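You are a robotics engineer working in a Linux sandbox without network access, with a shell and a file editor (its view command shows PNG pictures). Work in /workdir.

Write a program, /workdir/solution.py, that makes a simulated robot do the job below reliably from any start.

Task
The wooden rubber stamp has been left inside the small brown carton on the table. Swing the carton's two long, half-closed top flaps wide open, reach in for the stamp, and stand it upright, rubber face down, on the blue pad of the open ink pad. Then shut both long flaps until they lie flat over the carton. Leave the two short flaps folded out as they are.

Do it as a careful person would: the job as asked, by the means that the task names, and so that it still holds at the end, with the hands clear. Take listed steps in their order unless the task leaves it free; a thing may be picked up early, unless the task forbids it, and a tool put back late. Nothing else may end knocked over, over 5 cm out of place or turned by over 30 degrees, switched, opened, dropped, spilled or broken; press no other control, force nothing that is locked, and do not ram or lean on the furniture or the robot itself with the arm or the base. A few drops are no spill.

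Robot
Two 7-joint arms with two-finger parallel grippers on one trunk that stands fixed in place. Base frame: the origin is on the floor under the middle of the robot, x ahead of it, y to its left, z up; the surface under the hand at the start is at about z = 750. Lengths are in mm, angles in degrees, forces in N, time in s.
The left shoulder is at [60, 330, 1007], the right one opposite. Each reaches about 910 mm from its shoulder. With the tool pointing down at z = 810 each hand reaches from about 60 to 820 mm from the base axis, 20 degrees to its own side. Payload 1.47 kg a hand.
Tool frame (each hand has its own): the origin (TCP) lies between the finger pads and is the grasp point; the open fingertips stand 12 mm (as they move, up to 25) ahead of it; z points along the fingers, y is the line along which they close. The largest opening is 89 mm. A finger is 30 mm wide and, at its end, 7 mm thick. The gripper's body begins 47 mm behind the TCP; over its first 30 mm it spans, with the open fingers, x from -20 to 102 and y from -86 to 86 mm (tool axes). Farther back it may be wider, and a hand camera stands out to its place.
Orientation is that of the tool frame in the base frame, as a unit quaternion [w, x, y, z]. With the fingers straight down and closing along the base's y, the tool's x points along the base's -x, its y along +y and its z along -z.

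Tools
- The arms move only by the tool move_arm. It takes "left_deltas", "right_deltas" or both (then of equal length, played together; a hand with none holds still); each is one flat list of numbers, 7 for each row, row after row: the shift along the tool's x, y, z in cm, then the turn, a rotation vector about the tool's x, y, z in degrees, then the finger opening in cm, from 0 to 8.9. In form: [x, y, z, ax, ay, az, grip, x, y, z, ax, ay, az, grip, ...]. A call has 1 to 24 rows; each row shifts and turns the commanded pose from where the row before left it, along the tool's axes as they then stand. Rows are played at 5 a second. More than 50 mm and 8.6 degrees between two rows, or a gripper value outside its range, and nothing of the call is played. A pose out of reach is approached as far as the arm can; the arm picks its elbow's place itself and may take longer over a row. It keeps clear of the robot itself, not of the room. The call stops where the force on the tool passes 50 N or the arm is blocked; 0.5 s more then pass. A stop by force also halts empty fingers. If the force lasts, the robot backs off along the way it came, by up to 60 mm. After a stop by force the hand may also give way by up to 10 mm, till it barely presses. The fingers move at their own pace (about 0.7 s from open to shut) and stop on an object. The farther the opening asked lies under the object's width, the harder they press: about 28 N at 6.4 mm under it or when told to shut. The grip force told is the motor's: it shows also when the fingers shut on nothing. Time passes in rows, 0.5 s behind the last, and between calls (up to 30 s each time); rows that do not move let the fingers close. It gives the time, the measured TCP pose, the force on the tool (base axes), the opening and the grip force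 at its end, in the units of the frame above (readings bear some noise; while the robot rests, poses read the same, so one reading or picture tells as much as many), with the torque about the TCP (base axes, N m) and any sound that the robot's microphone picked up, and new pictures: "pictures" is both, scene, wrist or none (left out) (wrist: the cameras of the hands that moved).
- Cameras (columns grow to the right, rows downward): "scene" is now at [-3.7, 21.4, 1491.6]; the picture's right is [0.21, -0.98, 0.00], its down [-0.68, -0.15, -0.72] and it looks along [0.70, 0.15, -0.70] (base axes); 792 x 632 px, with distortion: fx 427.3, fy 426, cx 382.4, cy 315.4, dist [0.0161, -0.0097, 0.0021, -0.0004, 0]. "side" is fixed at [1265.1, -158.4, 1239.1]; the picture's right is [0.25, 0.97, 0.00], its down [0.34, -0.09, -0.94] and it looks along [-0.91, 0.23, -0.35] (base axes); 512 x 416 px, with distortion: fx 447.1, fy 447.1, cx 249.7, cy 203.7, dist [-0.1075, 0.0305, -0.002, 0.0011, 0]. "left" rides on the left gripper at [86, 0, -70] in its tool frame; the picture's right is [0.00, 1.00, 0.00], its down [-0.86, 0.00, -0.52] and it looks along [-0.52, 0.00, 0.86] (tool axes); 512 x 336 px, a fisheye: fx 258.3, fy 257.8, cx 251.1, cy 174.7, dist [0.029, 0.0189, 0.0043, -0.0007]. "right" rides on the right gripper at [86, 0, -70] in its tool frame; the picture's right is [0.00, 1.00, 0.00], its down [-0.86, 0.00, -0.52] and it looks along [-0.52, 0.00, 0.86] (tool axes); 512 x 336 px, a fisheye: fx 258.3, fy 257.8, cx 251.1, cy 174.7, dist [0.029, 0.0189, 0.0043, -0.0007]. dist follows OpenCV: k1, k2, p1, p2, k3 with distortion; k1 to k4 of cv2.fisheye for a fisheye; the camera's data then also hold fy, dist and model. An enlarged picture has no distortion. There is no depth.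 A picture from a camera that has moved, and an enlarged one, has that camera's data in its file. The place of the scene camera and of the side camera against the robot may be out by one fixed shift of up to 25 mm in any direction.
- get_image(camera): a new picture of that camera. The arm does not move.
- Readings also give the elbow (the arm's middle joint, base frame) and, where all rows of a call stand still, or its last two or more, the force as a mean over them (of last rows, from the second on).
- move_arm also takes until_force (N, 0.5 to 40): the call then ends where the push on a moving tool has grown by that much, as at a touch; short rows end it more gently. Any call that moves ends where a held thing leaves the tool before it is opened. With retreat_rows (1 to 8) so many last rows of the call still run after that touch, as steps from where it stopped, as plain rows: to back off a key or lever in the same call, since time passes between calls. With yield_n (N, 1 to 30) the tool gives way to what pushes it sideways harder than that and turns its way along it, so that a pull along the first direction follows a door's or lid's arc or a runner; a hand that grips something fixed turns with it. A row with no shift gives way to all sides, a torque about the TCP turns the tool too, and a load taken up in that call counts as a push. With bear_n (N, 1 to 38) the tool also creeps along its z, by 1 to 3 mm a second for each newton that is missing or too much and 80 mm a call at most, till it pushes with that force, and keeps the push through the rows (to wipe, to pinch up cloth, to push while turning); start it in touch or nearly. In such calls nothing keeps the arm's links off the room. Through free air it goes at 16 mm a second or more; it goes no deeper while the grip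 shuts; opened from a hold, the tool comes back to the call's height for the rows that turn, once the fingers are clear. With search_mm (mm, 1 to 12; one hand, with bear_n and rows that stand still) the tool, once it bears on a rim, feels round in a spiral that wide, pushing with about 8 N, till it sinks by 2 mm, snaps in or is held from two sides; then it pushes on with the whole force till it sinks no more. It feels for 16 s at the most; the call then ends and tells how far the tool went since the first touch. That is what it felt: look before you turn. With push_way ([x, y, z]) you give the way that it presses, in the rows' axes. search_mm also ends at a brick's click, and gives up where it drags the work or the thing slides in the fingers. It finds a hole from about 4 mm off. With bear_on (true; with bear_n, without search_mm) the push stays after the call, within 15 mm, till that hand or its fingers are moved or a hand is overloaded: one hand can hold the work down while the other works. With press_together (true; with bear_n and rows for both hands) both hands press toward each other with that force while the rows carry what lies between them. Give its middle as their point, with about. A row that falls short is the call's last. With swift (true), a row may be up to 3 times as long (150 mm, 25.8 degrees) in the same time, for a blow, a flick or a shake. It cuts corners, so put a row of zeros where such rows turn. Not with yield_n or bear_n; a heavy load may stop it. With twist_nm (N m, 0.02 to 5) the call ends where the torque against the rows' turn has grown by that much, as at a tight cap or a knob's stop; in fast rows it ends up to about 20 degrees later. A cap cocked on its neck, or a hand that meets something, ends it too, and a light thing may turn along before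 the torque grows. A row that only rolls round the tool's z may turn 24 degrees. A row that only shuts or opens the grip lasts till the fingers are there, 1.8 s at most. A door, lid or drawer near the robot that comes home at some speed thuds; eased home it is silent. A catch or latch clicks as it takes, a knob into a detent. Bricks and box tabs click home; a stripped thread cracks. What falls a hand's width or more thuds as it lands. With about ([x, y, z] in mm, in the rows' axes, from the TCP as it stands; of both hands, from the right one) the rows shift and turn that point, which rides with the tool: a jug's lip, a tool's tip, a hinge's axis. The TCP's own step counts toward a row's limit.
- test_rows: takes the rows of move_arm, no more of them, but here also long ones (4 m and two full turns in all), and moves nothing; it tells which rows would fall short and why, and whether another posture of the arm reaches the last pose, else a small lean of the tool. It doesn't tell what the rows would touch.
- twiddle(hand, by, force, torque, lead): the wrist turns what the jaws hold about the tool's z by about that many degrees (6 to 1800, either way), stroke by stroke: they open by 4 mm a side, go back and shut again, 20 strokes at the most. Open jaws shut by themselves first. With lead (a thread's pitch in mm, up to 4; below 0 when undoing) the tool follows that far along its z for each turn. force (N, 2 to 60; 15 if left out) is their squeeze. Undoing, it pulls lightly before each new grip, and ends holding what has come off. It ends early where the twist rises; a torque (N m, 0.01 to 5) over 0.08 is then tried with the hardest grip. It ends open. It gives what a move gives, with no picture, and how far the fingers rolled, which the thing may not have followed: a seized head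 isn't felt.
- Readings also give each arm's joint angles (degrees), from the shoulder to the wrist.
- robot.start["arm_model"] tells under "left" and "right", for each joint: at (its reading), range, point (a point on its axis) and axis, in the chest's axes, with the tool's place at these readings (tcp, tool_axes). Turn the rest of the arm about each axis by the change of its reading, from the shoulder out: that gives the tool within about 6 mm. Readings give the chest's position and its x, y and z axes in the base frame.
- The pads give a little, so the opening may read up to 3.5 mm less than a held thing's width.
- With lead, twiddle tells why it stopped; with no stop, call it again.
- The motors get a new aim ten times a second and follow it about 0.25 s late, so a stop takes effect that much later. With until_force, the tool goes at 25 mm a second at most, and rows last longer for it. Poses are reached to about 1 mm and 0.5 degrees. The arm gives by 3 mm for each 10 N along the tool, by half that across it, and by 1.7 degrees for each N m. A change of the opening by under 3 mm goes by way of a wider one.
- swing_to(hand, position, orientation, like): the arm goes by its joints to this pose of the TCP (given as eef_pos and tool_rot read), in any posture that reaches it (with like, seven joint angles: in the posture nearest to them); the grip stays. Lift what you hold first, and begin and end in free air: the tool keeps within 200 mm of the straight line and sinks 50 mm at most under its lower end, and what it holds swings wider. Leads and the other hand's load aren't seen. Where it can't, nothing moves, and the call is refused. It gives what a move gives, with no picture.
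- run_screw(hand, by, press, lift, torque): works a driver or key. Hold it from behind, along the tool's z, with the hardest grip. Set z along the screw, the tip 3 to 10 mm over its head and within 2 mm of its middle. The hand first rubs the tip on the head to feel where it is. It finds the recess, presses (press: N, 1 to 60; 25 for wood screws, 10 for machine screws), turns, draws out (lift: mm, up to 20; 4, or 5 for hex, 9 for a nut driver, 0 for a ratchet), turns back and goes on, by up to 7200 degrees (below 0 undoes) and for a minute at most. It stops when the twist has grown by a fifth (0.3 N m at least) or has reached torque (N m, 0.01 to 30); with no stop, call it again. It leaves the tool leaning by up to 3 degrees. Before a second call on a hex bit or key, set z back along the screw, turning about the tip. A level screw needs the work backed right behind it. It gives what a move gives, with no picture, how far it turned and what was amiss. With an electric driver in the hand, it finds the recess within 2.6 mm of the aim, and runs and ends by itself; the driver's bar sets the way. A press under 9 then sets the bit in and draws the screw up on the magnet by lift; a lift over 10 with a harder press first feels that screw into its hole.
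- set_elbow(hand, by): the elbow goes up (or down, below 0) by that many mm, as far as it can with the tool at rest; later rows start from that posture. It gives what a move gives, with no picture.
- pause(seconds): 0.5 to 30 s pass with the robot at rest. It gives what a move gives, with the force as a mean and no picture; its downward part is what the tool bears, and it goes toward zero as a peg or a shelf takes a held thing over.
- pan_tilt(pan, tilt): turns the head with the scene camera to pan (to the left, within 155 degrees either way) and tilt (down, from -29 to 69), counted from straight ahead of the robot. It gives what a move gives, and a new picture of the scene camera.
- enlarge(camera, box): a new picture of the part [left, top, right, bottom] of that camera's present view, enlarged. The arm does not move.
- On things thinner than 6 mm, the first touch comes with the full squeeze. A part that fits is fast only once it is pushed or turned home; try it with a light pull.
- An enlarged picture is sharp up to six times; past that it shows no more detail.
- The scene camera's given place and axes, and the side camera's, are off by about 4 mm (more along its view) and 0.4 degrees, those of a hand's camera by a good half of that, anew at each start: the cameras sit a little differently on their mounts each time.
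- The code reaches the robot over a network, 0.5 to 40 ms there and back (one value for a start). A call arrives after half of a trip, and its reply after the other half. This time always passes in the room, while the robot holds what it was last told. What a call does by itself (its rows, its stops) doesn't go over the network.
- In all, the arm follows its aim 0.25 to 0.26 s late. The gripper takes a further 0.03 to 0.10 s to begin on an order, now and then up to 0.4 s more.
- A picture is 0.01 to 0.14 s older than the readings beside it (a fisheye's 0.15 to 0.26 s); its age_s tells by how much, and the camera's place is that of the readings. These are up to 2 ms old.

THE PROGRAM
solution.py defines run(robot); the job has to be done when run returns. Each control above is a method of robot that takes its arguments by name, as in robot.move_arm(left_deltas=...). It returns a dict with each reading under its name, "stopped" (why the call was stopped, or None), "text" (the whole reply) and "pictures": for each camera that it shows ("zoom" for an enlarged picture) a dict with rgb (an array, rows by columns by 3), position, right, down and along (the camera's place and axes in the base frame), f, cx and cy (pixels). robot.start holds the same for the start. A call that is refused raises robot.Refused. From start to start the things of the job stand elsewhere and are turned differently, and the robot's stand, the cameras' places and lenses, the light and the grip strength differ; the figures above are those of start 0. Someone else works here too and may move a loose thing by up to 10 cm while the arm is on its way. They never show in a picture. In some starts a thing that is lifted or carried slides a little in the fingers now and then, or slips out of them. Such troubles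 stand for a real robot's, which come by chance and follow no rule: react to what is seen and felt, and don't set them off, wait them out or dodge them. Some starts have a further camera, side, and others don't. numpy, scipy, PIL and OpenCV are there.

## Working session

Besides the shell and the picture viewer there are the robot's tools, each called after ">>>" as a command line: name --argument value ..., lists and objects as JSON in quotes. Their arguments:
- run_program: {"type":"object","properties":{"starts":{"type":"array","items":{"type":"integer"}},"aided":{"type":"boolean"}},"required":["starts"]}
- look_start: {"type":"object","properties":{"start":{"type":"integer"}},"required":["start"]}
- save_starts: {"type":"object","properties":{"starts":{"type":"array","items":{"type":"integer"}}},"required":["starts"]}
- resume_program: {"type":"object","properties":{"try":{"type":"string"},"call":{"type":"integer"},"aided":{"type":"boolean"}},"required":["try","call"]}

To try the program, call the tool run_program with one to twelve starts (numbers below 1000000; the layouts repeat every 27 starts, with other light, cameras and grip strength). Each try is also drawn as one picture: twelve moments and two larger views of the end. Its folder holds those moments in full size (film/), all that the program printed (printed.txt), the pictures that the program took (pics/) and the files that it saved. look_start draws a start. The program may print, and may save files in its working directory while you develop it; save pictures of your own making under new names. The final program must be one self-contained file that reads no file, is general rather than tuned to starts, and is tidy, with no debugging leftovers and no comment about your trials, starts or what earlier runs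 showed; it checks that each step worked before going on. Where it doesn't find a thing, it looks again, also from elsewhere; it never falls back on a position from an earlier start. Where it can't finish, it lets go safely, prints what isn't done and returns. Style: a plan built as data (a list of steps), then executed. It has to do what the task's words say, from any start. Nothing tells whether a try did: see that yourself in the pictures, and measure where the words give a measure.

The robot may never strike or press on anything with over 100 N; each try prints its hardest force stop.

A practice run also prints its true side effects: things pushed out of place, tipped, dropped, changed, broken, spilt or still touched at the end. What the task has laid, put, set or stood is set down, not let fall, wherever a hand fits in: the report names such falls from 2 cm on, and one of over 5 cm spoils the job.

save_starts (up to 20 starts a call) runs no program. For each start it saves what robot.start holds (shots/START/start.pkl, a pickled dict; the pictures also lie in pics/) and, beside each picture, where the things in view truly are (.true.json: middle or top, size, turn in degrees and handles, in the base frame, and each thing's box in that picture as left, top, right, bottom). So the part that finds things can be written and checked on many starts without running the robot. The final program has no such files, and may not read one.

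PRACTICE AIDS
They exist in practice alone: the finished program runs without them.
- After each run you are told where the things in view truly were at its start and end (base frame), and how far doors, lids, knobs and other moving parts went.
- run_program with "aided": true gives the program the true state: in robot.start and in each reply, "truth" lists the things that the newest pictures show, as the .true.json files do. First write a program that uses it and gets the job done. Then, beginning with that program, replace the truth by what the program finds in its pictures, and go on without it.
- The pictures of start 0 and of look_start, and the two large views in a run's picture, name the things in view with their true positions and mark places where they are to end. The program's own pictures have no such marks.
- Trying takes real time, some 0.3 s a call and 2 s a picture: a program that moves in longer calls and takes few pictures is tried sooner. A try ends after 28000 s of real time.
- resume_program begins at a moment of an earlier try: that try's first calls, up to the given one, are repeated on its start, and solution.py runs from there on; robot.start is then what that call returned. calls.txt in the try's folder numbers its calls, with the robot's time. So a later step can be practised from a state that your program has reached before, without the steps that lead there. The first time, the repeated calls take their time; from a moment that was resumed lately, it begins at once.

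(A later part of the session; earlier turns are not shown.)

```bash
cd /workdir; cat dev/src/3_planning.py dev/src/4_robot.py dev/src/5_steps.py
```

```text
# ---------------------------------------------------------------------------------------------
# Planning: where the hand has room, and how to push a flap and hold the stamp

# The left shoulder, the wrist's place against the TCP, and its distances from the shoulder.
SHOULDER = np.array([60.0, 330.0, 1007.0])
WRIST_BEHIND, WRIST_ASIDE, LONGEST_REACH, SHORTEST_REACH = 247.0, 76.0, 632.0, 215.0
# The free space beyond which more is no gain, and how far a loose flap may be brushed aside.
AMPLE, GRAZE = 25.0, 9.0
# The fingers' opening on the way to the knob, and the angle past which a flap leans outward.
GRASP_OPENING, UPRIGHT = 48.0, 100.0


@dataclass(frozen=True)
class Room:
    """What the hand must keep off: modelled boxes, and the heights of all else on the table."""
    boxes: np.ndarray
    heights: HeightMap

    def clearance(self, tools, parts):
        """The free space, up to AMPLE, round the parts (boxes in tool axes) at each tool pose."""
        placed = tools[:, None] @ parts
        corners = carry(placed, CORNERS)
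        free = (corners[..., 2] - self.heights.at(corners)).min((1, 2)).clip(None, AMPLE)
        low, high = corners.min(2), corners.max(2)
        for obstacle in self.boxes:
            bounds = carry(obstacle, CORNERS)
            near = ((low < bounds.max(0) + AMPLE) & (high > bounds.min(0) - AMPLE)).all(-1)
            pose, part = np.nonzero(near & (free > 0)[:, None])
            others = np.broadcast_to(obstacle, (len(pose), 4, 4))
            np.minimum.at(free, pose, separation(placed[pose, part], others))
        return free


def crowding(clearance, least=3.0):
    """The cost of having only so much free space."""
    return np.where(clearance < least, np.inf, ((18 - clearance).clip(0) / 8) ** 2)


def strain(side, tools):
    """The cost to an arm of taking these tool poses; infinite where they are out of reach."""
    along = tools[..., :3, 2]
    arm = place_of(tools) - WRIST_BEHIND * along - SHOULDER * (1, side, 1)
    ahead = (arm * along).sum(-1)
    aside = np.linalg.norm(arm - ahead[..., None] * along, axis=-1) - WRIST_ASIDE
    reach = np.hypot(ahead, aside)
    askew = wrap(heading_of(tools[..., :3, 0] + along) - heading_of(arm))
    across = (-side * tools[..., 1, 3] - 60).clip(0)
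    cost = (((reach - 570).clip(0) / 30) ** 2 + ((330 - reach).clip(0) / 70) ** 2
            + (askew / 75) ** 2 + (across / 110) ** 2)
    return np.where((reach > LONGEST_REACH) | (reach < SHORTEST_REACH), np.inf, cost)


def camera_at(eye, target, heading=0.0):
    """The pose of a camera that looks at the target, with the heading at its picture's top."""
    along = unit(np.asarray(target, float) - eye)
    right = unit(np.cross(along, spin("z", heading)[:3, 0]))
    camera = shift(*eye)
    camera[:3, :3] = np.column_stack([right, np.cross(along, right), along])
    return camera


def plan_look(side, mount, points, room, parts, tool, shunned):
    """A pose near the tool's, away from shunned eyes, whose camera shows the points, or None."""
    target = points.mean(0)
    leans = (0, 12, -12, 25, -25, 40)
    heading, lean, distance = grid(range(-150, 151, 30), leans, (290, 350, 410)).T
    eyes = place_of(shift(*target) @ spin("z", heading) @ spin("y", -lean) @ shift(0, 0, distance))
    cameras = np.array([camera_at(eye, target, way) for eye, way in zip(eyes, heading)])
    tools = cameras @ np.linalg.inv(mount)
    hidden = np.array([1 - in_sight(eye, points, room.boxes).mean() for eye in eyes])
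    turn = np.array([np.linalg.norm(difference(tool, other)[1]) for other in tools])
    cost = (strain(side, tools) + crowding(room.clearance(tools, parts), 18) + 12 * hidden
            + ((lean + 4) / 24) ** 2 + (distance - 290) / 100 + (turn / 90) ** 2)
    for eye in shunned:
        cost += 8 * (np.linalg.norm(eyes - eye, axis=-1) < 90)
    return tools[cost.argmin()] if np.isfinite(cost.min()) else None


@dataclass(frozen=True)
class Push:
    """A way to swing a flap with shut fingers: from hover, through entry, along the arc."""
    cost: float
    side: int
    hover: np.ndarray
    entry: np.ndarray
    arc: np.ndarray


def finger_points():
    """Points along the edges of the shut fingers, in the tool's axes."""
    edges = grid((-1, 1), (-1, 1), np.linspace(-1, 1, 30))
    return carry(hand_boxes(0)[:FINGER_BOXES], edges).reshape(-1, 3)


def touching(carton, flap, angle, turn, station, opening):
    """The tool pose, with the given turn, at which the fingers touch a flap near its free edge."""
    frame = carton.flap_frame(flap, angle)
    points = carry(turn, finger_points()) @ frame[:3, :3]
    overlap = np.interp(angle, (42, 90), (14.5, 20)) if opening else 24.0
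    innermost = points[:, 1].max()
    depth = points[points[:, 1] > innermost - overlap, 2]
    local = (station * flap, overlap - FLAP_DEPTH - innermost,
             -depth.max() if opening else CARD - depth.min())
    return moved(turn, carry(frame, np.array([local]))[0])


def plan_push(carton, flap, goal, room, sides):
    """The best way for one of the hands to swing a flap, in a room without the long flaps.

    These give way, so that a graze against them only adds to the cost.
    """
    start = carton.angle(flap)
    opening = goal > start
    if opening or start < UPRIGHT:
        stances = [(0, 35), (0, 25), (0, 15), (0, 45), (60 * flap, 55), (90 * flap, 55)]
        stations = (-10, -55)
    else:
        stances = [(-heading * flap, tilt) for tilt in (55, 62) for heading in (60, 45, 75, 90)]
        stations = (-15, -60, 30, 70)
    angles = np.linspace(start, goal, 2 + int(abs(goal - start) / 12))
    parts, pushes = hand_boxes(0), []
    other_flap = replace(room, boxes=carton.boxes[[FLAP_INDEX[-flap]]])
    for (rank, stance), (place, station) in product(enumerate(stances), enumerate(stations)):
        turn = tool_turn(carton.yaw + stance[0], stance[1])
        arc = np.array([touching(carton, flap, angle, turn, station, opening) for angle in angles])
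        length, along = carton.frame[:3, 0], turn[:3, 2]
        across = unit(np.cross(length, along))
        outward = carton.flap_frame(flap, start)[:3, 2]
        if start < UPRIGHT and not opening:
            across = outward
        entry = moved(arc[0], 9 * across * np.sign(across @ outward) * (-1 if opening else 1))
        hover = moved(entry, -70 * along)
        tools = np.concatenate([subdivide([hover, entry], 20, 90), arc[angles > 15]])
        flaps = carton.flap_frame(flap, angles) @ LONG_FLAP
        behind = (arc[:, None] @ parts[FINGER_BOXES:]).reshape(-1, 4, 4)
        off_flap = separation(behind, np.repeat(flaps, len(parts) - FINGER_BOXES, 0)).min()
        off_flaps = min(off_flap, other_flap.clearance(tools, parts).min())
        cost = (0.3 * rank + 0.3 * place + crowding(room.clearance(tools, parts).min())
                + crowding(off_flaps + GRAZE))
        pushes += [Push(cost + strain(side, tools).max() + (side != flap), side, hover, entry, arc)
                   for side in sides]
    best = min(pushes, key=lambda push: push.cost)
    if not np.isfinite(best.cost):
        raise Snag(f"no hand has room to swing the {HANDS[flap]} flap")
    return best


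def knob_holds():
    """The ways to hold the knob, in the stamp's axes, that keep the hand off the block."""
    tilts = (*range(-130, -60, 10), *range(-60, 30, 15), *range(30, 131, 10))
    heading, skew, tilt = grid(range(0, 360, 10), (0, 15, -15), tilts).T
    holds = (shift(0, 0, KNOB_HEIGHT) @ spin("z", heading) @ spin("x", skew) @ tool_turn(0, tilt)
             @ shift(0, 0, -6))
    parts = (holds[:, None] @ hand_boxes(2 * KNOB_RADIUS)).reshape(-1, 4, 4)
    off_block = separation(parts, np.broadcast_to(STAMP_BLOCK, parts.shape))
    return holds[off_block.reshape(len(holds), -1).min(1) > 1]


HOLDS = knob_holds()


def holds_on(stamp):
    """The tool poses of all holds on a resting stamp, raised where the pads would touch ground."""
    tools = stamp @ HOLDS
    ground = carry(stamp @ STAMP_BOXES[:2], CORNERS)[..., 2].min()
    pads = carry(tools[:, None] @ hand_boxes(2 * KNOB_RADIUS)[:2], CORNERS)
    lift = (ground + 3.5 - pads[..., 2].min((1, 2))).clip(0, 13)
    return moved(tools, lift[:, None] * UP)


def ways_out(tools):
    """For each tool pose two ways off a stamp, of three poses each: straight up, or back first."""
    back = -unit(tools[:, :3, 2] * (1, 1, 0))
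    up = np.broadcast_to(UP, back.shape)
    offsets = np.array([[45 * up, 100 * up, 150 * up],
                        [50 * back + 15 * up, 105 * back + 18 * up, 110 * back + 90 * up]])
    return moved(tools[:, None, None], np.moveaxis(offsets, 2, 0))


def rate_holds(stamps, tools, room):
    """For tool poses at resting stamps: the costs, by hand, pose and way out."""
    stamps, ways = np.broadcast_to(stamps, tools.shape), ways_out(tools)
    tilt = np.degrees(np.arccos((-tools[:, 2, 2]).clip(-1, 1)))
    camera_below = (-tools[:, 2, 0]).clip(0)
    awkward = ((tilt - 28) / 30) ** 2 + 3 * camera_below + (6 * tools[:, 2, 1]) ** 2
    costs = np.array([np.maximum(strain(side, tools)[:, None], strain(side, ways[:, :, -1]))
                      for side in HANDS]) + awkward[:, None] + (0, 1)
    worth = np.flatnonzero((tilt < 75) & np.isfinite(costs).any((0, 2)))
    parts = hand_boxes(GRASP_OPENING)
    free = np.zeros((len(tools), 2))
    free[worth] = room.clearance(tools[worth], parts)[:, None]
    for way, step in product(range(2), range(3)):
        worth = np.flatnonzero(free[:, way] > 0)
        passing = ways[worth, way, step]
        carried = moved(stamps[worth], place_of(passing) - place_of(tools[worth]))
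        free[worth, way] = np.min([free[worth, way], room.clearance(passing, parts),
                                   room.clearance(carried, STAMP_BOXES) + 6], 0)
    return costs + crowding(free)


def hold_costs(stamp, room):
    """The costs of the holds on a resting stamp, by hand and hold."""
    return rate_holds(stamp, holds_on(stamp), room).min(2)


def plan_drag(stamp, goal, room):
    """The hand, its pose with shut fingertips on the stamp's block, and a pull toward the goal."""
    faces = carry(stamp @ STAMP_BLOCK, np.concatenate([np.eye(3), -np.eye(3)]))
    way, axis = np.append(goal - middle_of(stamp)[:2], 0), stamp[:3, 2]
    # A block that is to go first is pressed behind its edge, so that it doesn't roll over.
    contact = faces[faces[:, 2].argmax()] + 12 * max(0, -unit(way) @ axis) * axis
    heading, skew, tilt = grid(range(0, 360, 15), range(-40, 41, 10), range(-20, 51, 10)).T
    turns = spin("z", heading) @ spin("x", skew) @ tool_turn(0, tilt)
    tips = carry(turns, grid((-15, 15), (-7, 7), [25]))
    lowest = np.average(tips, 1, np.exp(-tips[..., [2, 2, 2]]))
    touches, drags = moved(turns, contact - lowest), []
    way[:2] = goal - contact[:2]
    for length in (70, 45, 25):
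        pull = unit(way) * min(length, np.linalg.norm(way))
        tools = moved(touches, np.array([[along * pull + height * UP]
                                         for along, height in grid((0, 1), range(0, 151, 50))]))
        free = np.min([room.clearance(stage, hand_boxes(0)) for stage in tools], 0)
        for side in HANDS:
            costs = (strain(side, tools).max(0) + crowding(free) + (tilt ** 2 + skew ** 2) / 900
                     - length / 10)
            drags.append((costs.min(), side, touches[costs.argmin()], pull))
    cost, *drag = min(drags, key=itemgetter(0))
    if not np.isfinite(cost):
        raise Snag("no hand has room to get at the stamp")
    return drag


class Route:
    """The places to put the stamp next: on the pad, or on a free spot to take a new hold there."""
    REGRIP, SAG = 9.0, 4.0
    ASKEW = np.array([0, 10, -10, 18, -18] * 2)

    def __init__(self, pad, spots, room):
        self.room, self.spots = room, spots
        self.stands = pad @ spin("z", self.ASKEW + np.repeat([0, 180], 5))
        self.blemishes = (self.ASKEW / 10) ** 2

    @cached_property
    def finishing(self):
        """The costs of standing the stamp on the pad, by hand and hold."""
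        return np.min([hold_costs(stand, self.room) + blemish
                       for stand, blemish in zip(self.stands, self.blemishes)], 0)

    @cached_property
    def detours(self):
        """The poses on free spots, the cost from each on, and the cost from each hold on."""
        centred = [moved(pose, -middle_of(pose) * (1, 1, 0)) for pose in POSTURES.values()]
        rests = np.array([shift(*spot, TABLE) @ spin("z", yaw) @ pose
                          for spot, yaw, pose in product(self.spots, range(0, 360, 45), centred)])
        costs, from_hold = np.array([hold_costs(rest, self.room) for rest in rests]), self.finishing
        for _ in range(3):
            from_rest = self.REGRIP + (costs + from_hold).min((1, 2))
            from_hold = np.minimum(from_hold, (costs + from_rest[:, None, None]).min(0))
        return rests, from_rest, from_hold

    def take(self, stamp):
        """The hand, the tool pose and the way out with which to pick the stamp up, or None."""
        tools = holds_on(stamp)
        picking = rate_holds(stamp, tools, self.room)
        costs = picking + self.finishing[..., None]
        if self.spots and costs.min() > picking.min() + self.REGRIP:
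            costs = picking + self.detours[2][..., None]
        if not np.isfinite(costs).any():
            return None
        hand, hold, way = np.unravel_index(costs.argmin(), costs.shape)
        return list(HANDS)[hand], tools[hold], ways_out(tools)[hold, way]

    def put(self, side, held):
        """The stamp's pose and the way in, for a stamp that is held so in the tool's axes."""
        def best_of(stamps, onward):
            aloft = moved(stamps, self.SAG * UP)
            tools = aloft @ np.linalg.inv(held)
            costs = rate_holds(aloft, tools, self.room)[list(HANDS).index(side)] + onward[:, None]
            place, way = np.unravel_index(costs.argmin(), costs.shape)
            return costs.min(), stamps[place], ways_out(tools)[place, way]

        options = [best_of(self.stands, self.blemishes)]
        if self.spots and options[0][0] > self.REGRIP:
            options.append(best_of(*self.detours[:2]))
        cost, stamp, way = min(options, key=itemgetter(0))
        if not np.isfinite(cost):
            raise Snag("there is no room to put the stamp down as it is held")
        return stamp, way

# ---------------------------------------------------------------------------------------------
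# The robot

MOST_ROWS = 24
# An arm's easy posture: the elbow up, the wrist high in front, the hand's camera looking down.
EASY_JOINTS = (20, -40, -8, 138, -7, 50)
EASY_WRIST = np.array([370.0, 300.0, 1320.0])
LOOKING_DOWN = tool_turn(0, 31)
LOWEST_ELBOW = 1150.0


def easy_pose(side, tool):
    """The tool so turned, with the wrist high in front of its shoulder."""
    return moved(tool, EASY_WRIST * (1, side, 1) + WRIST_BEHIND * tool[:3, 2] - place_of(tool))


class Arms:
< truncated lines 307-595 >
...ras.from_hands(), before, ()) or before
        if has_moved(before.frame, self.carton.frame, 10, 3):
            raise Snag("the carton has moved")

    def doubt(self, thing, pose):
        """Breaks off for a fresh look at a thing, unless one has already borne this pose out."""
        earlier, self.doubted[thing] = self.doubted.get(thing), pose
        if earlier is None or has_moved(earlier, pose, 10, 12):
            raise Snag(f"the {thing} isn't seen where it was")

    def pad_in(self, view, pad):
        """The pad as a view shows it at about that pose, past carton and stamp, or None."""
        stamp = NO_BOXES if self.stamp is None else self.stamp @ STAMP_BOXES
        return fit_pad(view.past(np.concatenate([self.carton.boxes, stamp])), pad)

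    def pad_stayed(self, view):
        """Whether a view shows the pad where it was."""
        pad = self.pad_in(view, self.pad)
        return pad is not None and not has_moved(self.pad, pad, 7, 8)

    def see_pad(self, overviews=()):
        """Measures the pad from close by: where it was, else wherever something like it shows."""
        def leads():
            yield self.pad
            for views in chain([overviews], self.sweep()):
                yield spot_pad([view.past(self.carton.boxes) for view in views], WORK_AREA)

        for lead in (lead for lead in leads() if lead is not None):
            for view in self.close_ups(place_of(lead), (40, 40), 160):
                pad = self.pad_in(view, lead)
                if pad is None or has_moved(lead, pad, 7, 8):
                    pad = spot_pad([view.past(self.carton.boxes)], square_round(lead[:2, 3], 130))
                    pad = None if pad is None else self.pad_in(view, pad)
                if pad is not None:
                    self.pad = pad
                    return
        raise Snag("the ink pad isn't seen")

    def stamp_leads(self):
        """Yields places for the stamp: its last one, then on or under flaps and on the table."""
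        def distance(lead):
            return np.linalg.norm((lead - origin)[:2])

        origin = self.last_place
        if origin is None:
            origin = place_of(self.carton.frame) + 30 * UP
        yield origin
        self.see_carton()
        visited = []
        leads = [np.append(ground[:2, 3], level + 26)
                 for ground, _ in self.carton.grounds for level in (ground[2, 3], TABLE)]
        for views in self.sweep():
            leads += [blob for view in views for blob in
                      spot_blobs(view.past(self.carton.boxes), "brown", WORK_AREA, TABLE + 20, 45)]
            for lead in sorted(leads, key=distance):
                if (distance(lead) < FARTHEST_ROLL and self.heights.at(lead) < lead[2]
                        and all(np.linalg.norm(lead - other) > 45 for other in visited)):
                    visited.append(lead)
                    yield lead

    def sightings(self, lead, reach):
        """Yields likeness, pose and view of all like the stamp near a place, also from closer."""
        grounds = [(self.pad, PAD_HALF + 5), (shift(0, 0, TABLE), np.array([np.inf, np.inf])),
                   *self.carton.grounds]
        for view in self.close_ups(lead, (reach / 2, 30), reach + 20):
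            likeness, stamp = find_stamp(view, lead, reach, grounds, self.carton.boxes)
            if likeness > LIKELY:
                yield likeness, stamp, view
                if reach > CLOSE_REACH:
                    yield from self.sightings(middle_of(stamp), CLOSE_REACH)

    def see_stamp(self):
        """Measures the resting stamp; a faint sighting counts once another view bears it out."""
        self.stamp, earlier = None, []
        for lead in self.stamp_leads():
            for likeness, stamp, view in self.sightings(lead, WIDE_REACH):
                if likeness > CERTAIN or any(
                        differ(eye, view.pose, 60, 30) and not has_moved(other, stamp, 8, 15)
                        for other, eye in earlier):
                    self.stamp, self.last_place = stamp, middle_of(stamp)
                    return view
                earlier.append((stamp, view.pose))
        raise Snag("the stamp isn't seen")


# ---------------------------------------------------------------------------------------------
# The steps

# Angles of the long flaps.
WIDE_OPEN, OPEN_ENOUGH, FOLDED_IN, FLAT_ENOUGH = 167.0, 155.0, 72.0, 6.0


def survey(job):
    """Brings the arms into their working posture and finds the carton, the pad and the rest."""
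    for side in HANDS:
        job.arms.swing(side, easy_pose(side, LOOKING_DOWN))
    views = [*job.cameras.first.values(), *job.cameras.from_hands()]
    job.carton = spot_carton(views, SOUGHT_CARTON, 400)
    views += job.see_carton()
    job.see_pad(views)
    views += job.cameras.from_hands([LEFT if job.pad[1, 3] > job.carton.y else RIGHT])
    by_hand = [view for view in views if view.picture.get("model") == "fisheye"]
    job.heights.carve(by_hand, job.carton, job.pad)


def swing_flaps(job, flaps, goal):
    """Pushes long flaps to the goal angle with shut fingers, one hand to a flap, all at once."""
    arms, pushes = job.arms, {}
    for flap in flaps:
        sides = HANDS if len(flaps) == 1 else [flap]
        push = plan_push(job.carton, flap, goal, job.room(flaps=False), sides)
        pushes[push.side] = push
    for side, push in pushes.items():
        arms.grip(side, 0)
        job.go(side, push.hover, then=[push.entry, *push.arc], alone=len(pushes) == 1)
    job.check_carton()
    try:
        arms.move({side: [push.entry] for side, push in pushes.items()}, 15, until_force=4)
        if goal > 0:
            arms.follow({side: push.arc for side, push in pushes.items()}, 10, until_force=3)
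        else:
            arms.move({side: push.arc[:-1] for side, push in pushes.items()}, 10, until_force=3)
            arms.follow({side: [push.arc[-1], moved(push.arc[-1], -7 * UP)]
                         for side, push in pushes.items()}, 2, until_force=3.5)
        for flap in flaps:
            job.carton = job.carton.with_angle(flap, goal)
    finally:
        arms.follow({side: [arms.pose(side) @ shift(0, 0, -70)] for side in pushes}, 25)


def flaps_between(job, least, most):
    """The long flaps that stand within these angles, the wider open one first."""
    flaps = sorted(HANDS, key=job.carton.angle, reverse=True)
    return [flap for flap in flaps if least <= job.carton.angle(flap) <= most]


def open_flap(job):
    """Swings the next long flap wide open."""
    swing_flaps(job, flaps_between(job, 0, OPEN_ENOUGH)[:1], WIDE_OPEN)


def shut_flap(job):
    """Folds open flaps in together, lest the empty carton tip; else presses one flap down."""
    folded_out = flaps_between(job, UPRIGHT, FLAP_LIMIT)
    if folded_out:
        swing_flaps(job, folded_out, FOLDED_IN)
    else:
        swing_flaps(job, flaps_between(job, FLAT_ENOUGH, UPRIGHT)[-1:], 0.0)


def has_slipped(job):
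    """Whether the held stamp has left the fingers; if so, notes where to look for it."""
    side = job.holder
    if job.arms.width(side) > NECK_RADIUS:
        return False
    job.holder, job.last_place = None, np.append(job.arms.pose(side)[:2, 3], TABLE + 20)
    return True


def drag_stamp(job):
    """Presses lightly on the stamp's block and slides it toward a place with more room."""
    arms, middle = job.arms, middle_of(job.stamp)
    if job.stamp_inside():
        goals = carry(job.carton.frame, grid((-20, 20), [0], [0]))[:, :2]
        goal = max(goals, key=lambda goal: np.linalg.norm(goal - middle[:2]))
    else:
        goals = job.free_spots() or [job.pad[:2, 3]]
        goal = min(goals, key=lambda goal: np.linalg.norm(goal - middle[:2]))
    side, touch, pull = plan_drag(job.stamp, goal, job.room(stamp=False))
    arms.grip(side, 0)
    job.go(side, moved(touch, 150 * UP), then=[touch, moved(touch, pull)])
    try:
        arms.bear_down(side, touch)
        for pose in subdivide([arms.pose(side), moved(arms.pose(side), pull)], 15, 1):
            arms.move({side: [pose]}, 4, bear_n=3, push_way=(-pose[2, :3]).tolist())
    finally:
        arms.follow({side: [moved(arms.pose(side), 150 * UP)]}, 25)


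def make_room(job):
    """Swings flaps out of the way, wide open or else up and in; failing that, drags the stamp."""
    if job.stamp_inside():
        flaps, goal = flaps_between(job, 0, OPEN_ENOUGH)[:1], WIDE_OPEN
    else:
        flaps, goal = flaps_between(job, UPRIGHT, FLAP_LIMIT), FOLDED_IN
    if flaps and knob_of(job.stamp)[2] < RIM:
        swing_flaps(job, flaps, goal)
    else:
        drag_stamp(job)
    job.see_carton()


def pick_stamp(job, side, tool, way):
    """Takes the stamp by its knob, and makes sure on the way down that it is still there."""
    def look_again():
        view = job.cameras.close_up(side, middle_of(job.stamp) + 50 * CORNERS)
        stamp = track_stamp(view, job.stamp, job.carton.boxes)
        if stamp is not None:
            return stamp
        if in_sight(view.eye, carry(job.stamp @ STAMP_BOXES[[0, 2]], 0.6 * CORNERS),
                    job.carton.boxes).all():
            job.doubt("stamp", job.stamp)
        return job.stamp

    arms = job.arms
    job.go(side, way[-1], then=[*way[::-1], tool])
    arms.grip(side, GRASP_OPENING)
    if job.stamp_inside():
        job.check_carton()
    look_again()
    with arms.reaching_in(side, way):
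        stamp = look_again()
        approach = moved(np.array([way[0], tool]), knob_of(stamp) - knob_of(job.stamp))
        arms.move({side: approach}, 10, until_force=4)
        arms.grip(side, 0)
        if abs(arms.width(side) - 2 * KNOB_RADIUS) > 6:
            arms.grip(side, GRASP_OPENING)
            raise Snag("the fingers missed the knob")
        job.holder, job.held = side, np.linalg.inv(arms.pose(side)) @ stamp
        job.stamp, job.was_set_down = None, False


def check_grip(job):
    """Makes sure that the stamp is still between the fingers."""
    if has_slipped(job):
        raise Snag("the stamp has slipped out")


def check_aim(job, stamp):
    """Measures how the stamp sits in the fingers, and that the pad it is meant for has stayed."""
    check_grip(job)
    side, before = job.holder, job.held
    tool = job.arms.pose(side)
    view = job.cameras.close_up(side, carry(tool @ before, CORNERS * (65, 65, 40) + 20 * UP))
    seen = fit_held_stamp([view], tool @ before, tool)
    if seen is not None:
        job.held = np.linalg.inv(tool) @ seen
    if has_moved(before, job.held, 12, 10):
        raise Snag("the stamp has slid in the fingers")
    if (within(job.pad, place_of(stamp)[None], PAD_HALF).all()
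            and not job.pad_stayed(view.past(tool @ job.load(side)))):
        job.doubt("ink pad", job.pad)


def set_down(job, stamp, way):
    """Lowers the held stamp into this pose until it bears, lets go and draws the hand back."""
    arms, side = job.arms, job.holder
    job.go(side, way[-1], then=[*way[::-1], stamp @ np.linalg.inv(job.held)])
    with arms.reaching_in(side, way):
        check_aim(job, stamp)
        arms.bear_down(side, stamp @ np.linalg.inv(job.held))
        check_grip(job)
        arms.grip(side, GRASP_OPENING + 4)
        job.holder, job.last_place = None, middle_of(stamp)
        job.stamp, job.was_set_down = stamp, True


def move_stamp(job):
    """Takes the stamp to the pad, or to a free spot if it needs a new hold for that."""
    route = Route(job.pad, job.free_spots(), job.room(stamp=False))
    if not job.holder:
        grasp = route.take(job.stamp)
        if grasp is None:
            return make_room(job)
        pick_stamp(job, *grasp)
    check_grip(job)
    set_down(job, *route.put(job.holder, job.held))


def look_at_stamp(job):
    """Measures the stamp unless it is held, and the pad unless that can wait."""
    if job.holder and not has_slipped(job):
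        job.see_pad()
        return
    view = job.see_stamp()
    if not job.stamp_inside() and not job.pad_stayed(view):
        job.see_pad()


def stamp_stands(job):
    """Whether the stamp was set down, and stands upright with all its face on the blue pad."""
    return (job.was_set_down and job.stamp[2, 2] > 0.98
            and within(job.pad, carry(job.stamp @ STAMP_FACE, CORNERS), PAD_HALF - 4).all())


def let_go(job):
    """Lowers the held stamp until it bears, on a free spot if there is one, and leaves it there."""
    arms, side = job.arms, job.holder
    for spot in job.free_spots():
        with suppress(Snag):
            aside = spot - middle_of(arms.pose(side) @ job.held)[:2]
            job.go(side, moved(arms.pose(side), (*aside, 0)))
            break
    above = arms.pose(side)
    arms.follow({side: [moved(above, (TABLE - above[2, 3]) * UP)]}, 10, until_force=3)
    arms.grip(side, GRASP_OPENING)
    job.holder = None
    arms.move({side: [above]}, 20)


def hands_clear(job):
    """Whether both hands are well above all that stands on the table."""
    return all(job.arms.pose(side)[2, 3] > RIM + 150 for side in HANDS)


def raise_hands(job):
    """Lifts low hands straight up."""
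    for side in HANDS:
        hand = job.arms.pose(side)
        job.arms.move({side: [moved(hand, max(0, RIM + 170 - hand[2, 3]) * UP)]})


@dataclass(frozen=True)
class Step:
    """A goal: look, and while the goal isn't met, act and look again."""
    goal: str
    met: Callable
    act: Callable
    look: Callable = None
    attempts: int = 8


PLAN = [
    Step("find the carton and the ink pad", lambda job: job.heights.bare.any(), survey),
    Step("swing both long flaps wide open", lambda job: not flaps_between(job, 0, OPEN_ENOUGH),
         open_flap, Job.see_carton),
    Step("stand the stamp on the ink pad", stamp_stands, move_stamp, look_at_stamp, attempts=14),
    Step("shut both long flaps", lambda job: not flaps_between(job, FLAT_ENOUGH, FLAP_LIMIT),
         shut_flap, Job.see_carton),
    Step("leave the stamp standing on the ink pad", stamp_stands, move_stamp, look_at_stamp),
]
WIND_UP = [
    Step("let go of the stamp", lambda job: not job.holder, let_go),
    Step("take the hands clear", hands_clear, raise_hands),
]


def carry_out(step, job, setbacks):
    """Works at a step until its goal is met, and tells whether it is."""
    for attempt in range(step.attempts + 1):
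        try:
            if step.look:
                step.look(job)
            if step.met(job):
                return True
            if attempt < step.attempts:
                step.act(job)
        except setbacks as setback:
            print(f"{step.goal}: {setback}")
    return False


def run(robot):
    """Carries out the plan as far as it succeeds, winds up, and tells what is left undone."""
    succeeds = partial(carry_out, job=Job(robot), setbacks=(Snag, robot.Refused))
    undone = list(dropwhile(succeeds, PLAN))
    undone += [step for step in WIND_UP if not succeeds(step)]
    print(f"Not done: {'; '.join(step.goal for step in undone)}." if undone else "Done.")
```

```bash
cd /workdir; cat dev/src/4_robot.py; sed -n 1,135p dev/src/5_steps.py
```

```text
# ---------------------------------------------------------------------------------------------
# The robot

MOST_ROWS = 24
# An arm's easy posture: the elbow up, the wrist high in front, the hand's camera looking down.
EASY_JOINTS = (20, -40, -8, 138, -7, 50)
EASY_WRIST = np.array([370.0, 300.0, 1320.0])
LOOKING_DOWN = tool_turn(0, 31)
LOWEST_ELBOW = 1150.0


def easy_pose(side, tool):
    """The tool so turned, with the wrist high in front of its shoulder."""
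    return moved(tool, EASY_WRIST * (1, side, 1) + WRIST_BEHIND * tool[:3, 2] - place_of(tool))


class Arms:
    """Moves the hands to poses in the base frame and keeps their latest readings."""

    def __init__(self, robot):
        self.robot, self.readings = robot, robot.start
        self.openings = {side: WIDEST for side in HANDS}

    def pose(self, side):
        w, x, y, z = self.readings[f"{HANDS[side]}_tool_rot"]
        pose = shift(*self.readings[f"{HANDS[side]}_eef_pos"])
        pose[:3, :3] = Rotation.from_quat([x, y, z, w]).as_matrix()
        return pose

    def width(self, side):
        return self.readings[f"{HANDS[side]}_gripper_width"]

    def boxes(self):
        """Both hands as they stand."""
        return np.concatenate([self.pose(side) @ hand_boxes(self.width(side)) for side in HANDS])

    def _rows(self, side, poses):
        """The argument of move_arm that leads a hand from the first pose through the others."""
        rows = []
        for a, b in zip(poses, poses[1:]):
            offset, turn = difference(a, b)
            rows += [*offset @ a[:3, :3] / 10, *turn, self.openings[side] / 10]
        return {f"{HANDS[side]}_deltas": [float(value) for value in rows]}

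    def reaches(self, side, path):
        """Whether the arm can follow the path from its present posture."""
        picks = np.unique(np.linspace(0, len(path) - 1, MOST_ROWS).round().astype(int))
        rows = self._rows(side, [self.pose(side), *np.array(path)[picks]])
        return "short" not in self.robot.test_rows(**rows)["text"]

    def follow(self, paths, stride=40.0, **options):
        """Moves each hand along its path, in step. Returns why they stopped early, or None."""
        paths = {side: subdivide([self.pose(side), *path, path[-1]], stride, min(7.0, stride / 2))
                 for side, path in paths.items()}
        shares = np.linspace(0, 1, max(map(len, paths.values())))
        for first in range(0, len(shares), MOST_ROWS):
            rows, ends = {}, {}
            for side, path in paths.items():
                part = path[(shares[first:first + MOST_ROWS] * (len(path) - 1)).round().astype(int)]
                rows.update(self._rows(side, [self.pose(side), *part]))
                ends[side] = part[-1]
            self.readings = self.robot.move_arm(**rows, pictures="none", **options)
            if self.readings["stopped"]:
                return self.readings["stopped"]
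            if any(differ(end, self.pose(side), 8, 3) for side, end in ends.items()):
                return "the hand fell short of its aim"
        return None

    def move(self, paths, stride=40.0, **options):
        """Follows paths on which nothing is expected to stop the hands."""
        trouble = self.follow(paths, stride, **options)
        if trouble:
            raise Snag(trouble)

    @contextmanager
    def reaching_in(self, side, way):
        """Takes the hand in along a way out, and back out from wherever it has got to."""
        def depth(poses):
            return np.linalg.norm(place_of(poses) - place_of(way[-1]), axis=-1)

        try:
            self.move({side: way[-2::-1]}, 20, until_force=5)
            yield
        finally:
            self.follow({side: way[depth(way) <= depth(self.pose(side))]}, 22)

    def bear_down(self, side, tool):
        """Lowers the hand to about this pose, until it or what it holds bears lightly."""
        self.move({side: [moved(tool, 20 * UP)]}, 15, until_force=3)
        if not self.follow({side: [moved(tool, -13 * UP)]}, 3, until_force=2.5):
            raise Snag("there was nothing to bear on")

    def grip(self, side, opening):
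        """Opens or shuts the fingers where the hand stands."""
        if opening != self.openings[side]:
            self.openings[side] = opening
            self.follow({side: [self.pose(side)]})

    def twisted(self, side):
        """Whether the arm has wound itself far from its easy posture."""
        joints = self.readings[f"{HANDS[side]}_joint angles"]
        return abs(joints[2]) > 60 or abs(joints[4]) > 90 or joints[5] < 0 or abs(joints[6]) > 120

    def raise_elbow(self, side):
        """Keeps the forearm off tall things when the elbow has swung out and down."""
        if self.readings[f"{HANDS[side]}_elbow"][2] < LOWEST_ELBOW:
            self.readings = self.robot.set_elbow(hand=HANDS[side], by=130)

    def swing(self, side, tool, roll=0.0):
        """Goes by the joints to a pose high over the table, in the easiest posture for it."""
        x, y, z, w = Rotation.from_matrix(tool[:3, :3]).as_quat().tolist()
        self.readings = self.robot.swing_to(hand=HANDS[side], position=place_of(tool).tolist(),
                                            orientation=[w, x, y, z], like=[*EASY_JOINTS, roll])
        if self.readings["stopped"]:
            raise Snag(self.readings["stopped"])

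    def _crossing(self, side, target, room, parts):
        """The lowest path to the target that rises, passes over all in its way, and sinks."""
        start = self.pose(side)
        for level in np.arange(min(start[2, 3], target[2, 3]), RIM + 320, 15):
            ends = [moved(pose, max(0, level - pose[2, 3]) * UP) for pose in (start, target)]
            if room.clearance(subdivide(ends, 15, 8), parts).min() >= 18:
                return [*ends, target]
        raise Snag("there is no free way for the hand")

    def travel(self, side, target, room, load=NO_BOXES, then=()):
        """Goes through free air to the target, in a posture that can also do the path 'then'."""
        def change_posture(turn, roll):
            self.follow({side: self._crossing(side, easy_pose(side, self.pose(side)), room, parts)})
            if self.pose(side)[2, 3] > RIM + 160:
                with suppress(self.robot.Refused):
                    self.swing(side, easy_pose(side, turn), roll)

        parts = np.concatenate([hand_boxes(self.width(side)), load])
        if self.twisted(side):
            change_posture(LOOKING_DOWN, 0.0)
        for roll in (0.0, 140.0, -140.0, None):
            path = self._crossing(side, target, room, parts)
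            if self.reaches(side, [*path, *then]):
                self.move({side: path})
                return self.raise_elbow(side)
            if roll is None:
                raise Snag(f"the {HANDS[side]} arm can't reach there")
            change_posture(target, roll)


class Cameras:
    """Takes pictures, and works out where a hand must be for its camera to see a place."""

    def __init__(self, robot, arms):
        self.robot, self.arms = robot, arms
        self.first = {name: View(picture, arms.boxes())
                      for name, picture in robot.start["pictures"].items()}
        self.mounts = {side: np.linalg.inv(arms.pose(side)) @ self.first[name].pose
                       for side, name in HANDS.items()}

    def from_hands(self, sides=tuple(HANDS)):
        """New wide pictures from the hands."""
        return [View(self.robot.get_image(camera=name)["pictures"][name], self.arms.boxes())
                for name in map(HANDS.get, sides)]

    def from_head(self, pan, tilt):
        """A new picture from the head, turned so."""
        reply = self.robot.pan_tilt(pan=pan, tilt=tilt)
        return View(reply["pictures"]["scene"], self.arms.boxes())

    def close_up(self, side, points):
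        """An enlarged picture of the part of a hand camera's view that holds the points."""
        lens = self.first[HANDS[side]]
        here = self.arms.pose(side) @ self.mounts[side]
        pixels = lens.project(carry(lens.pose @ np.linalg.inv(here), points.reshape(-1, 3)))
        low = pixels.min(0).clip(0, lens.size - 60)
        high = pixels.max(0).clip(low + 60, lens.size)
        reply = self.robot.enlarge(camera=HANDS[side], box=[int(v) for v in (*low, *high)])
        return View(reply["pictures"]["zoom"], self.arms.boxes())


# ---------------------------------------------------------------------------------------------
# What is known of the things, and how more is found out

# The height and the places (for the left hand) from which the hands look over the table.
WATCH_HEIGHT = 1200.0
LOOKOUTS = ((540, 300), (600, 160), (600, 480), (420, 160))
# How far round a place the stamp is sought in one picture, and how far in all.
CLOSE_REACH, WIDE_REACH, FARTHEST_ROLL = 60.0, 120.0, 450.0
# What the first search is for: a carton with half-shut flaps, anywhere round the table's middle.
SOUGHT_CARTON = Carton(*np.mean(WORK_AREA, 1), yaw=0.0, left=45.0, right=45.0)


def has_moved(before, after, length, angle):
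    """Whether two poses differ by that much, for a thing that looks the same from behind."""
    return all(differ(before, after @ spin("z", turn), length, angle) for turn in (0, 180))


class Job:
    """The places of carton, ink pad and stamp as last seen, and the means to see them anew."""

    def __init__(self, robot):
        self.arms = Arms(robot)
        self.cameras = Cameras(robot, self.arms)
        self.heights = HeightMap()
        self.carton = self.pad = self.stamp = None
        self.holder = self.held = self.last_place = None
        self.was_set_down = False
        self.doubted = {}

    def room(self, side=None, flaps=True, stamp=True):
        """What a hand must keep off, with or without the long flaps and the resting stamp."""
        boxes = [NO_BOXES]
        if self.carton:
            boxes.append(self.carton.boxes if flaps else self.carton.frame @ CARTON_BODY)
        if self.pad is not None:
            boxes.append([self.pad @ PAD_CASE])
        if stamp and self.stamp is not None:
            boxes.append(self.stamp @ STAMP_BOXES)
        if side:
            boxes.append(self.arms.pose(-side) @ hand_boxes(self.arms.width(-side)))
        return Room(np.concatenate(boxes), self.heights)

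    def free_spots(self):
        return self.heights.free_spots(self.carton, self.pad)

    def stamp_inside(self):
        return within(self.carton.frame, middle_of(self.stamp)[None], CARTON_HALF).all()

    def load(self, side):
        """The boxes of what a hand holds, in its own axes."""
        return self.held @ STAMP_BOXES if side == self.holder else NO_BOXES

    def aim_camera(self, side, eye, target):
        """Takes an empty hand, with its fingers open, to where its camera has this view."""
        tool = camera_at(np.array(eye, float), target) @ np.linalg.inv(self.cameras.mounts[side])
        if differ(self.arms.pose(side), tool, 25, 10):
            self.arms.travel(side, tool, self.room(side), self.load(side))
        if side != self.holder:
            self.arms.grip(side, WIDEST)

    def watch(self, side, beyond=-np.inf):
        """Parks a hand high on its own side of the carton, at least so far out, facing it."""
        x = min(self.carton.x - 40, 590)
        y = side * min(max(side * self.carton.y + 175, beyond), 600)
        self.aim_camera(side, (x, y, WATCH_HEIGHT), (x, y - side * 60, RIM))

    def go(self, side, tool, then=(), alone=True):
        """Takes a hand through free air to a pose, once the other hand has made way."""
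        farthest = max(-side * (pose @ shift(0, 0, back))[1, 3]
                       for pose in (tool, *then) for back in (0, -WRIST_BEHIND))
        _, y, z = place_of(self.arms.pose(-side))
        if alone and (-side * y < farthest + 190 or z < RIM + 150):
            self.watch(-side, farthest + 290)
        self.arms.travel(side, tool, self.room(side), self.load(side), then)

    def close_ups(self, middle, core, reach):
        """Yields two enlarged pictures of all within reach of a place, with its core unhidden."""
        side = self.holder or (LEFT if middle[1] > self.pad_divide() else RIGHT)
        points = middle + lattice(*np.outer(core, (-1, 1)), 15).reshape(-1, 3)
        around = middle + CORNERS * (reach, reach, 30)
        parts = np.concatenate([hand_boxes(WIDEST), hand_boxes(0), self.load(side)])
        shunned = []
        for _ in range(2):
            tool = plan_look(side, self.cameras.mounts[side], points, self.room(stamp=False),
                             parts, self.arms.pose(side), shunned)
            if tool is None:
                return
            self.go(side, tool)
            if side != self.holder:
                self.arms.grip(side, WIDEST)
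            view = self.cameras.close_up(side, around).past(self.arms.pose(side) @ self.load(side))
            shunned.append(view.eye)
            yield view

    def pad_divide(self):
        """The y that parts the hands' fields; the hand on the pad's side gets the carton too."""
        if self.pad is None:
            return 0.0
        return self.carton.y + (-1 if self.pad[1, 3] > self.carton.y else 1) * CARTON_WIDTH / 2

    def sweep(self):
        """Yields new wide pictures of the table, from one pair of lookouts after another."""
        for x, y in LOOKOUTS:
            for side in HANDS:
                self.aim_camera(side, (x, side * y, WATCH_HEIGHT), (x, side * y, TABLE))
            yield self.cameras.from_hands()
        yield [self.cameras.from_head(pan, 48) for pan in (-25, 25)]

    def see_carton(self, flaps=tuple(HANDS)):
        """Measures the carton from both sides, searching if need be, and returns those views."""
        sweep = self.sweep()
        while True:
            if self.carton:
                for side in HANDS:
                    self.watch(side)
                views = self.cameras.from_hands()
                carton = fit_carton(views, self.carton, flaps)
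                if carton:
                    self.carton = carton
                    return views
            views = next(sweep, None)
            if views is None:
                raise Snag("the carton isn't seen")
            self.carton = spot_carton(views, self.carton or SOUGHT_CARTON, 400) or self.carton

    def check_carton(self):
        """Makes sure, from where the hands are, that the carton still stands where it did."""
        before = self.carton
        self.carton = fit_carton(self.cameras.from_hands(), before, ()) or before
        if has_moved(before.frame, self.carton.frame, 10, 3):
            raise Snag("the carton has moved")

    def doubt(self, thing, pose):
        """Breaks off for a fresh look at a thing, unless one has already borne this pose out."""
        earlier, self.doubted[thing] = self.doubted.get(thing), pose
```

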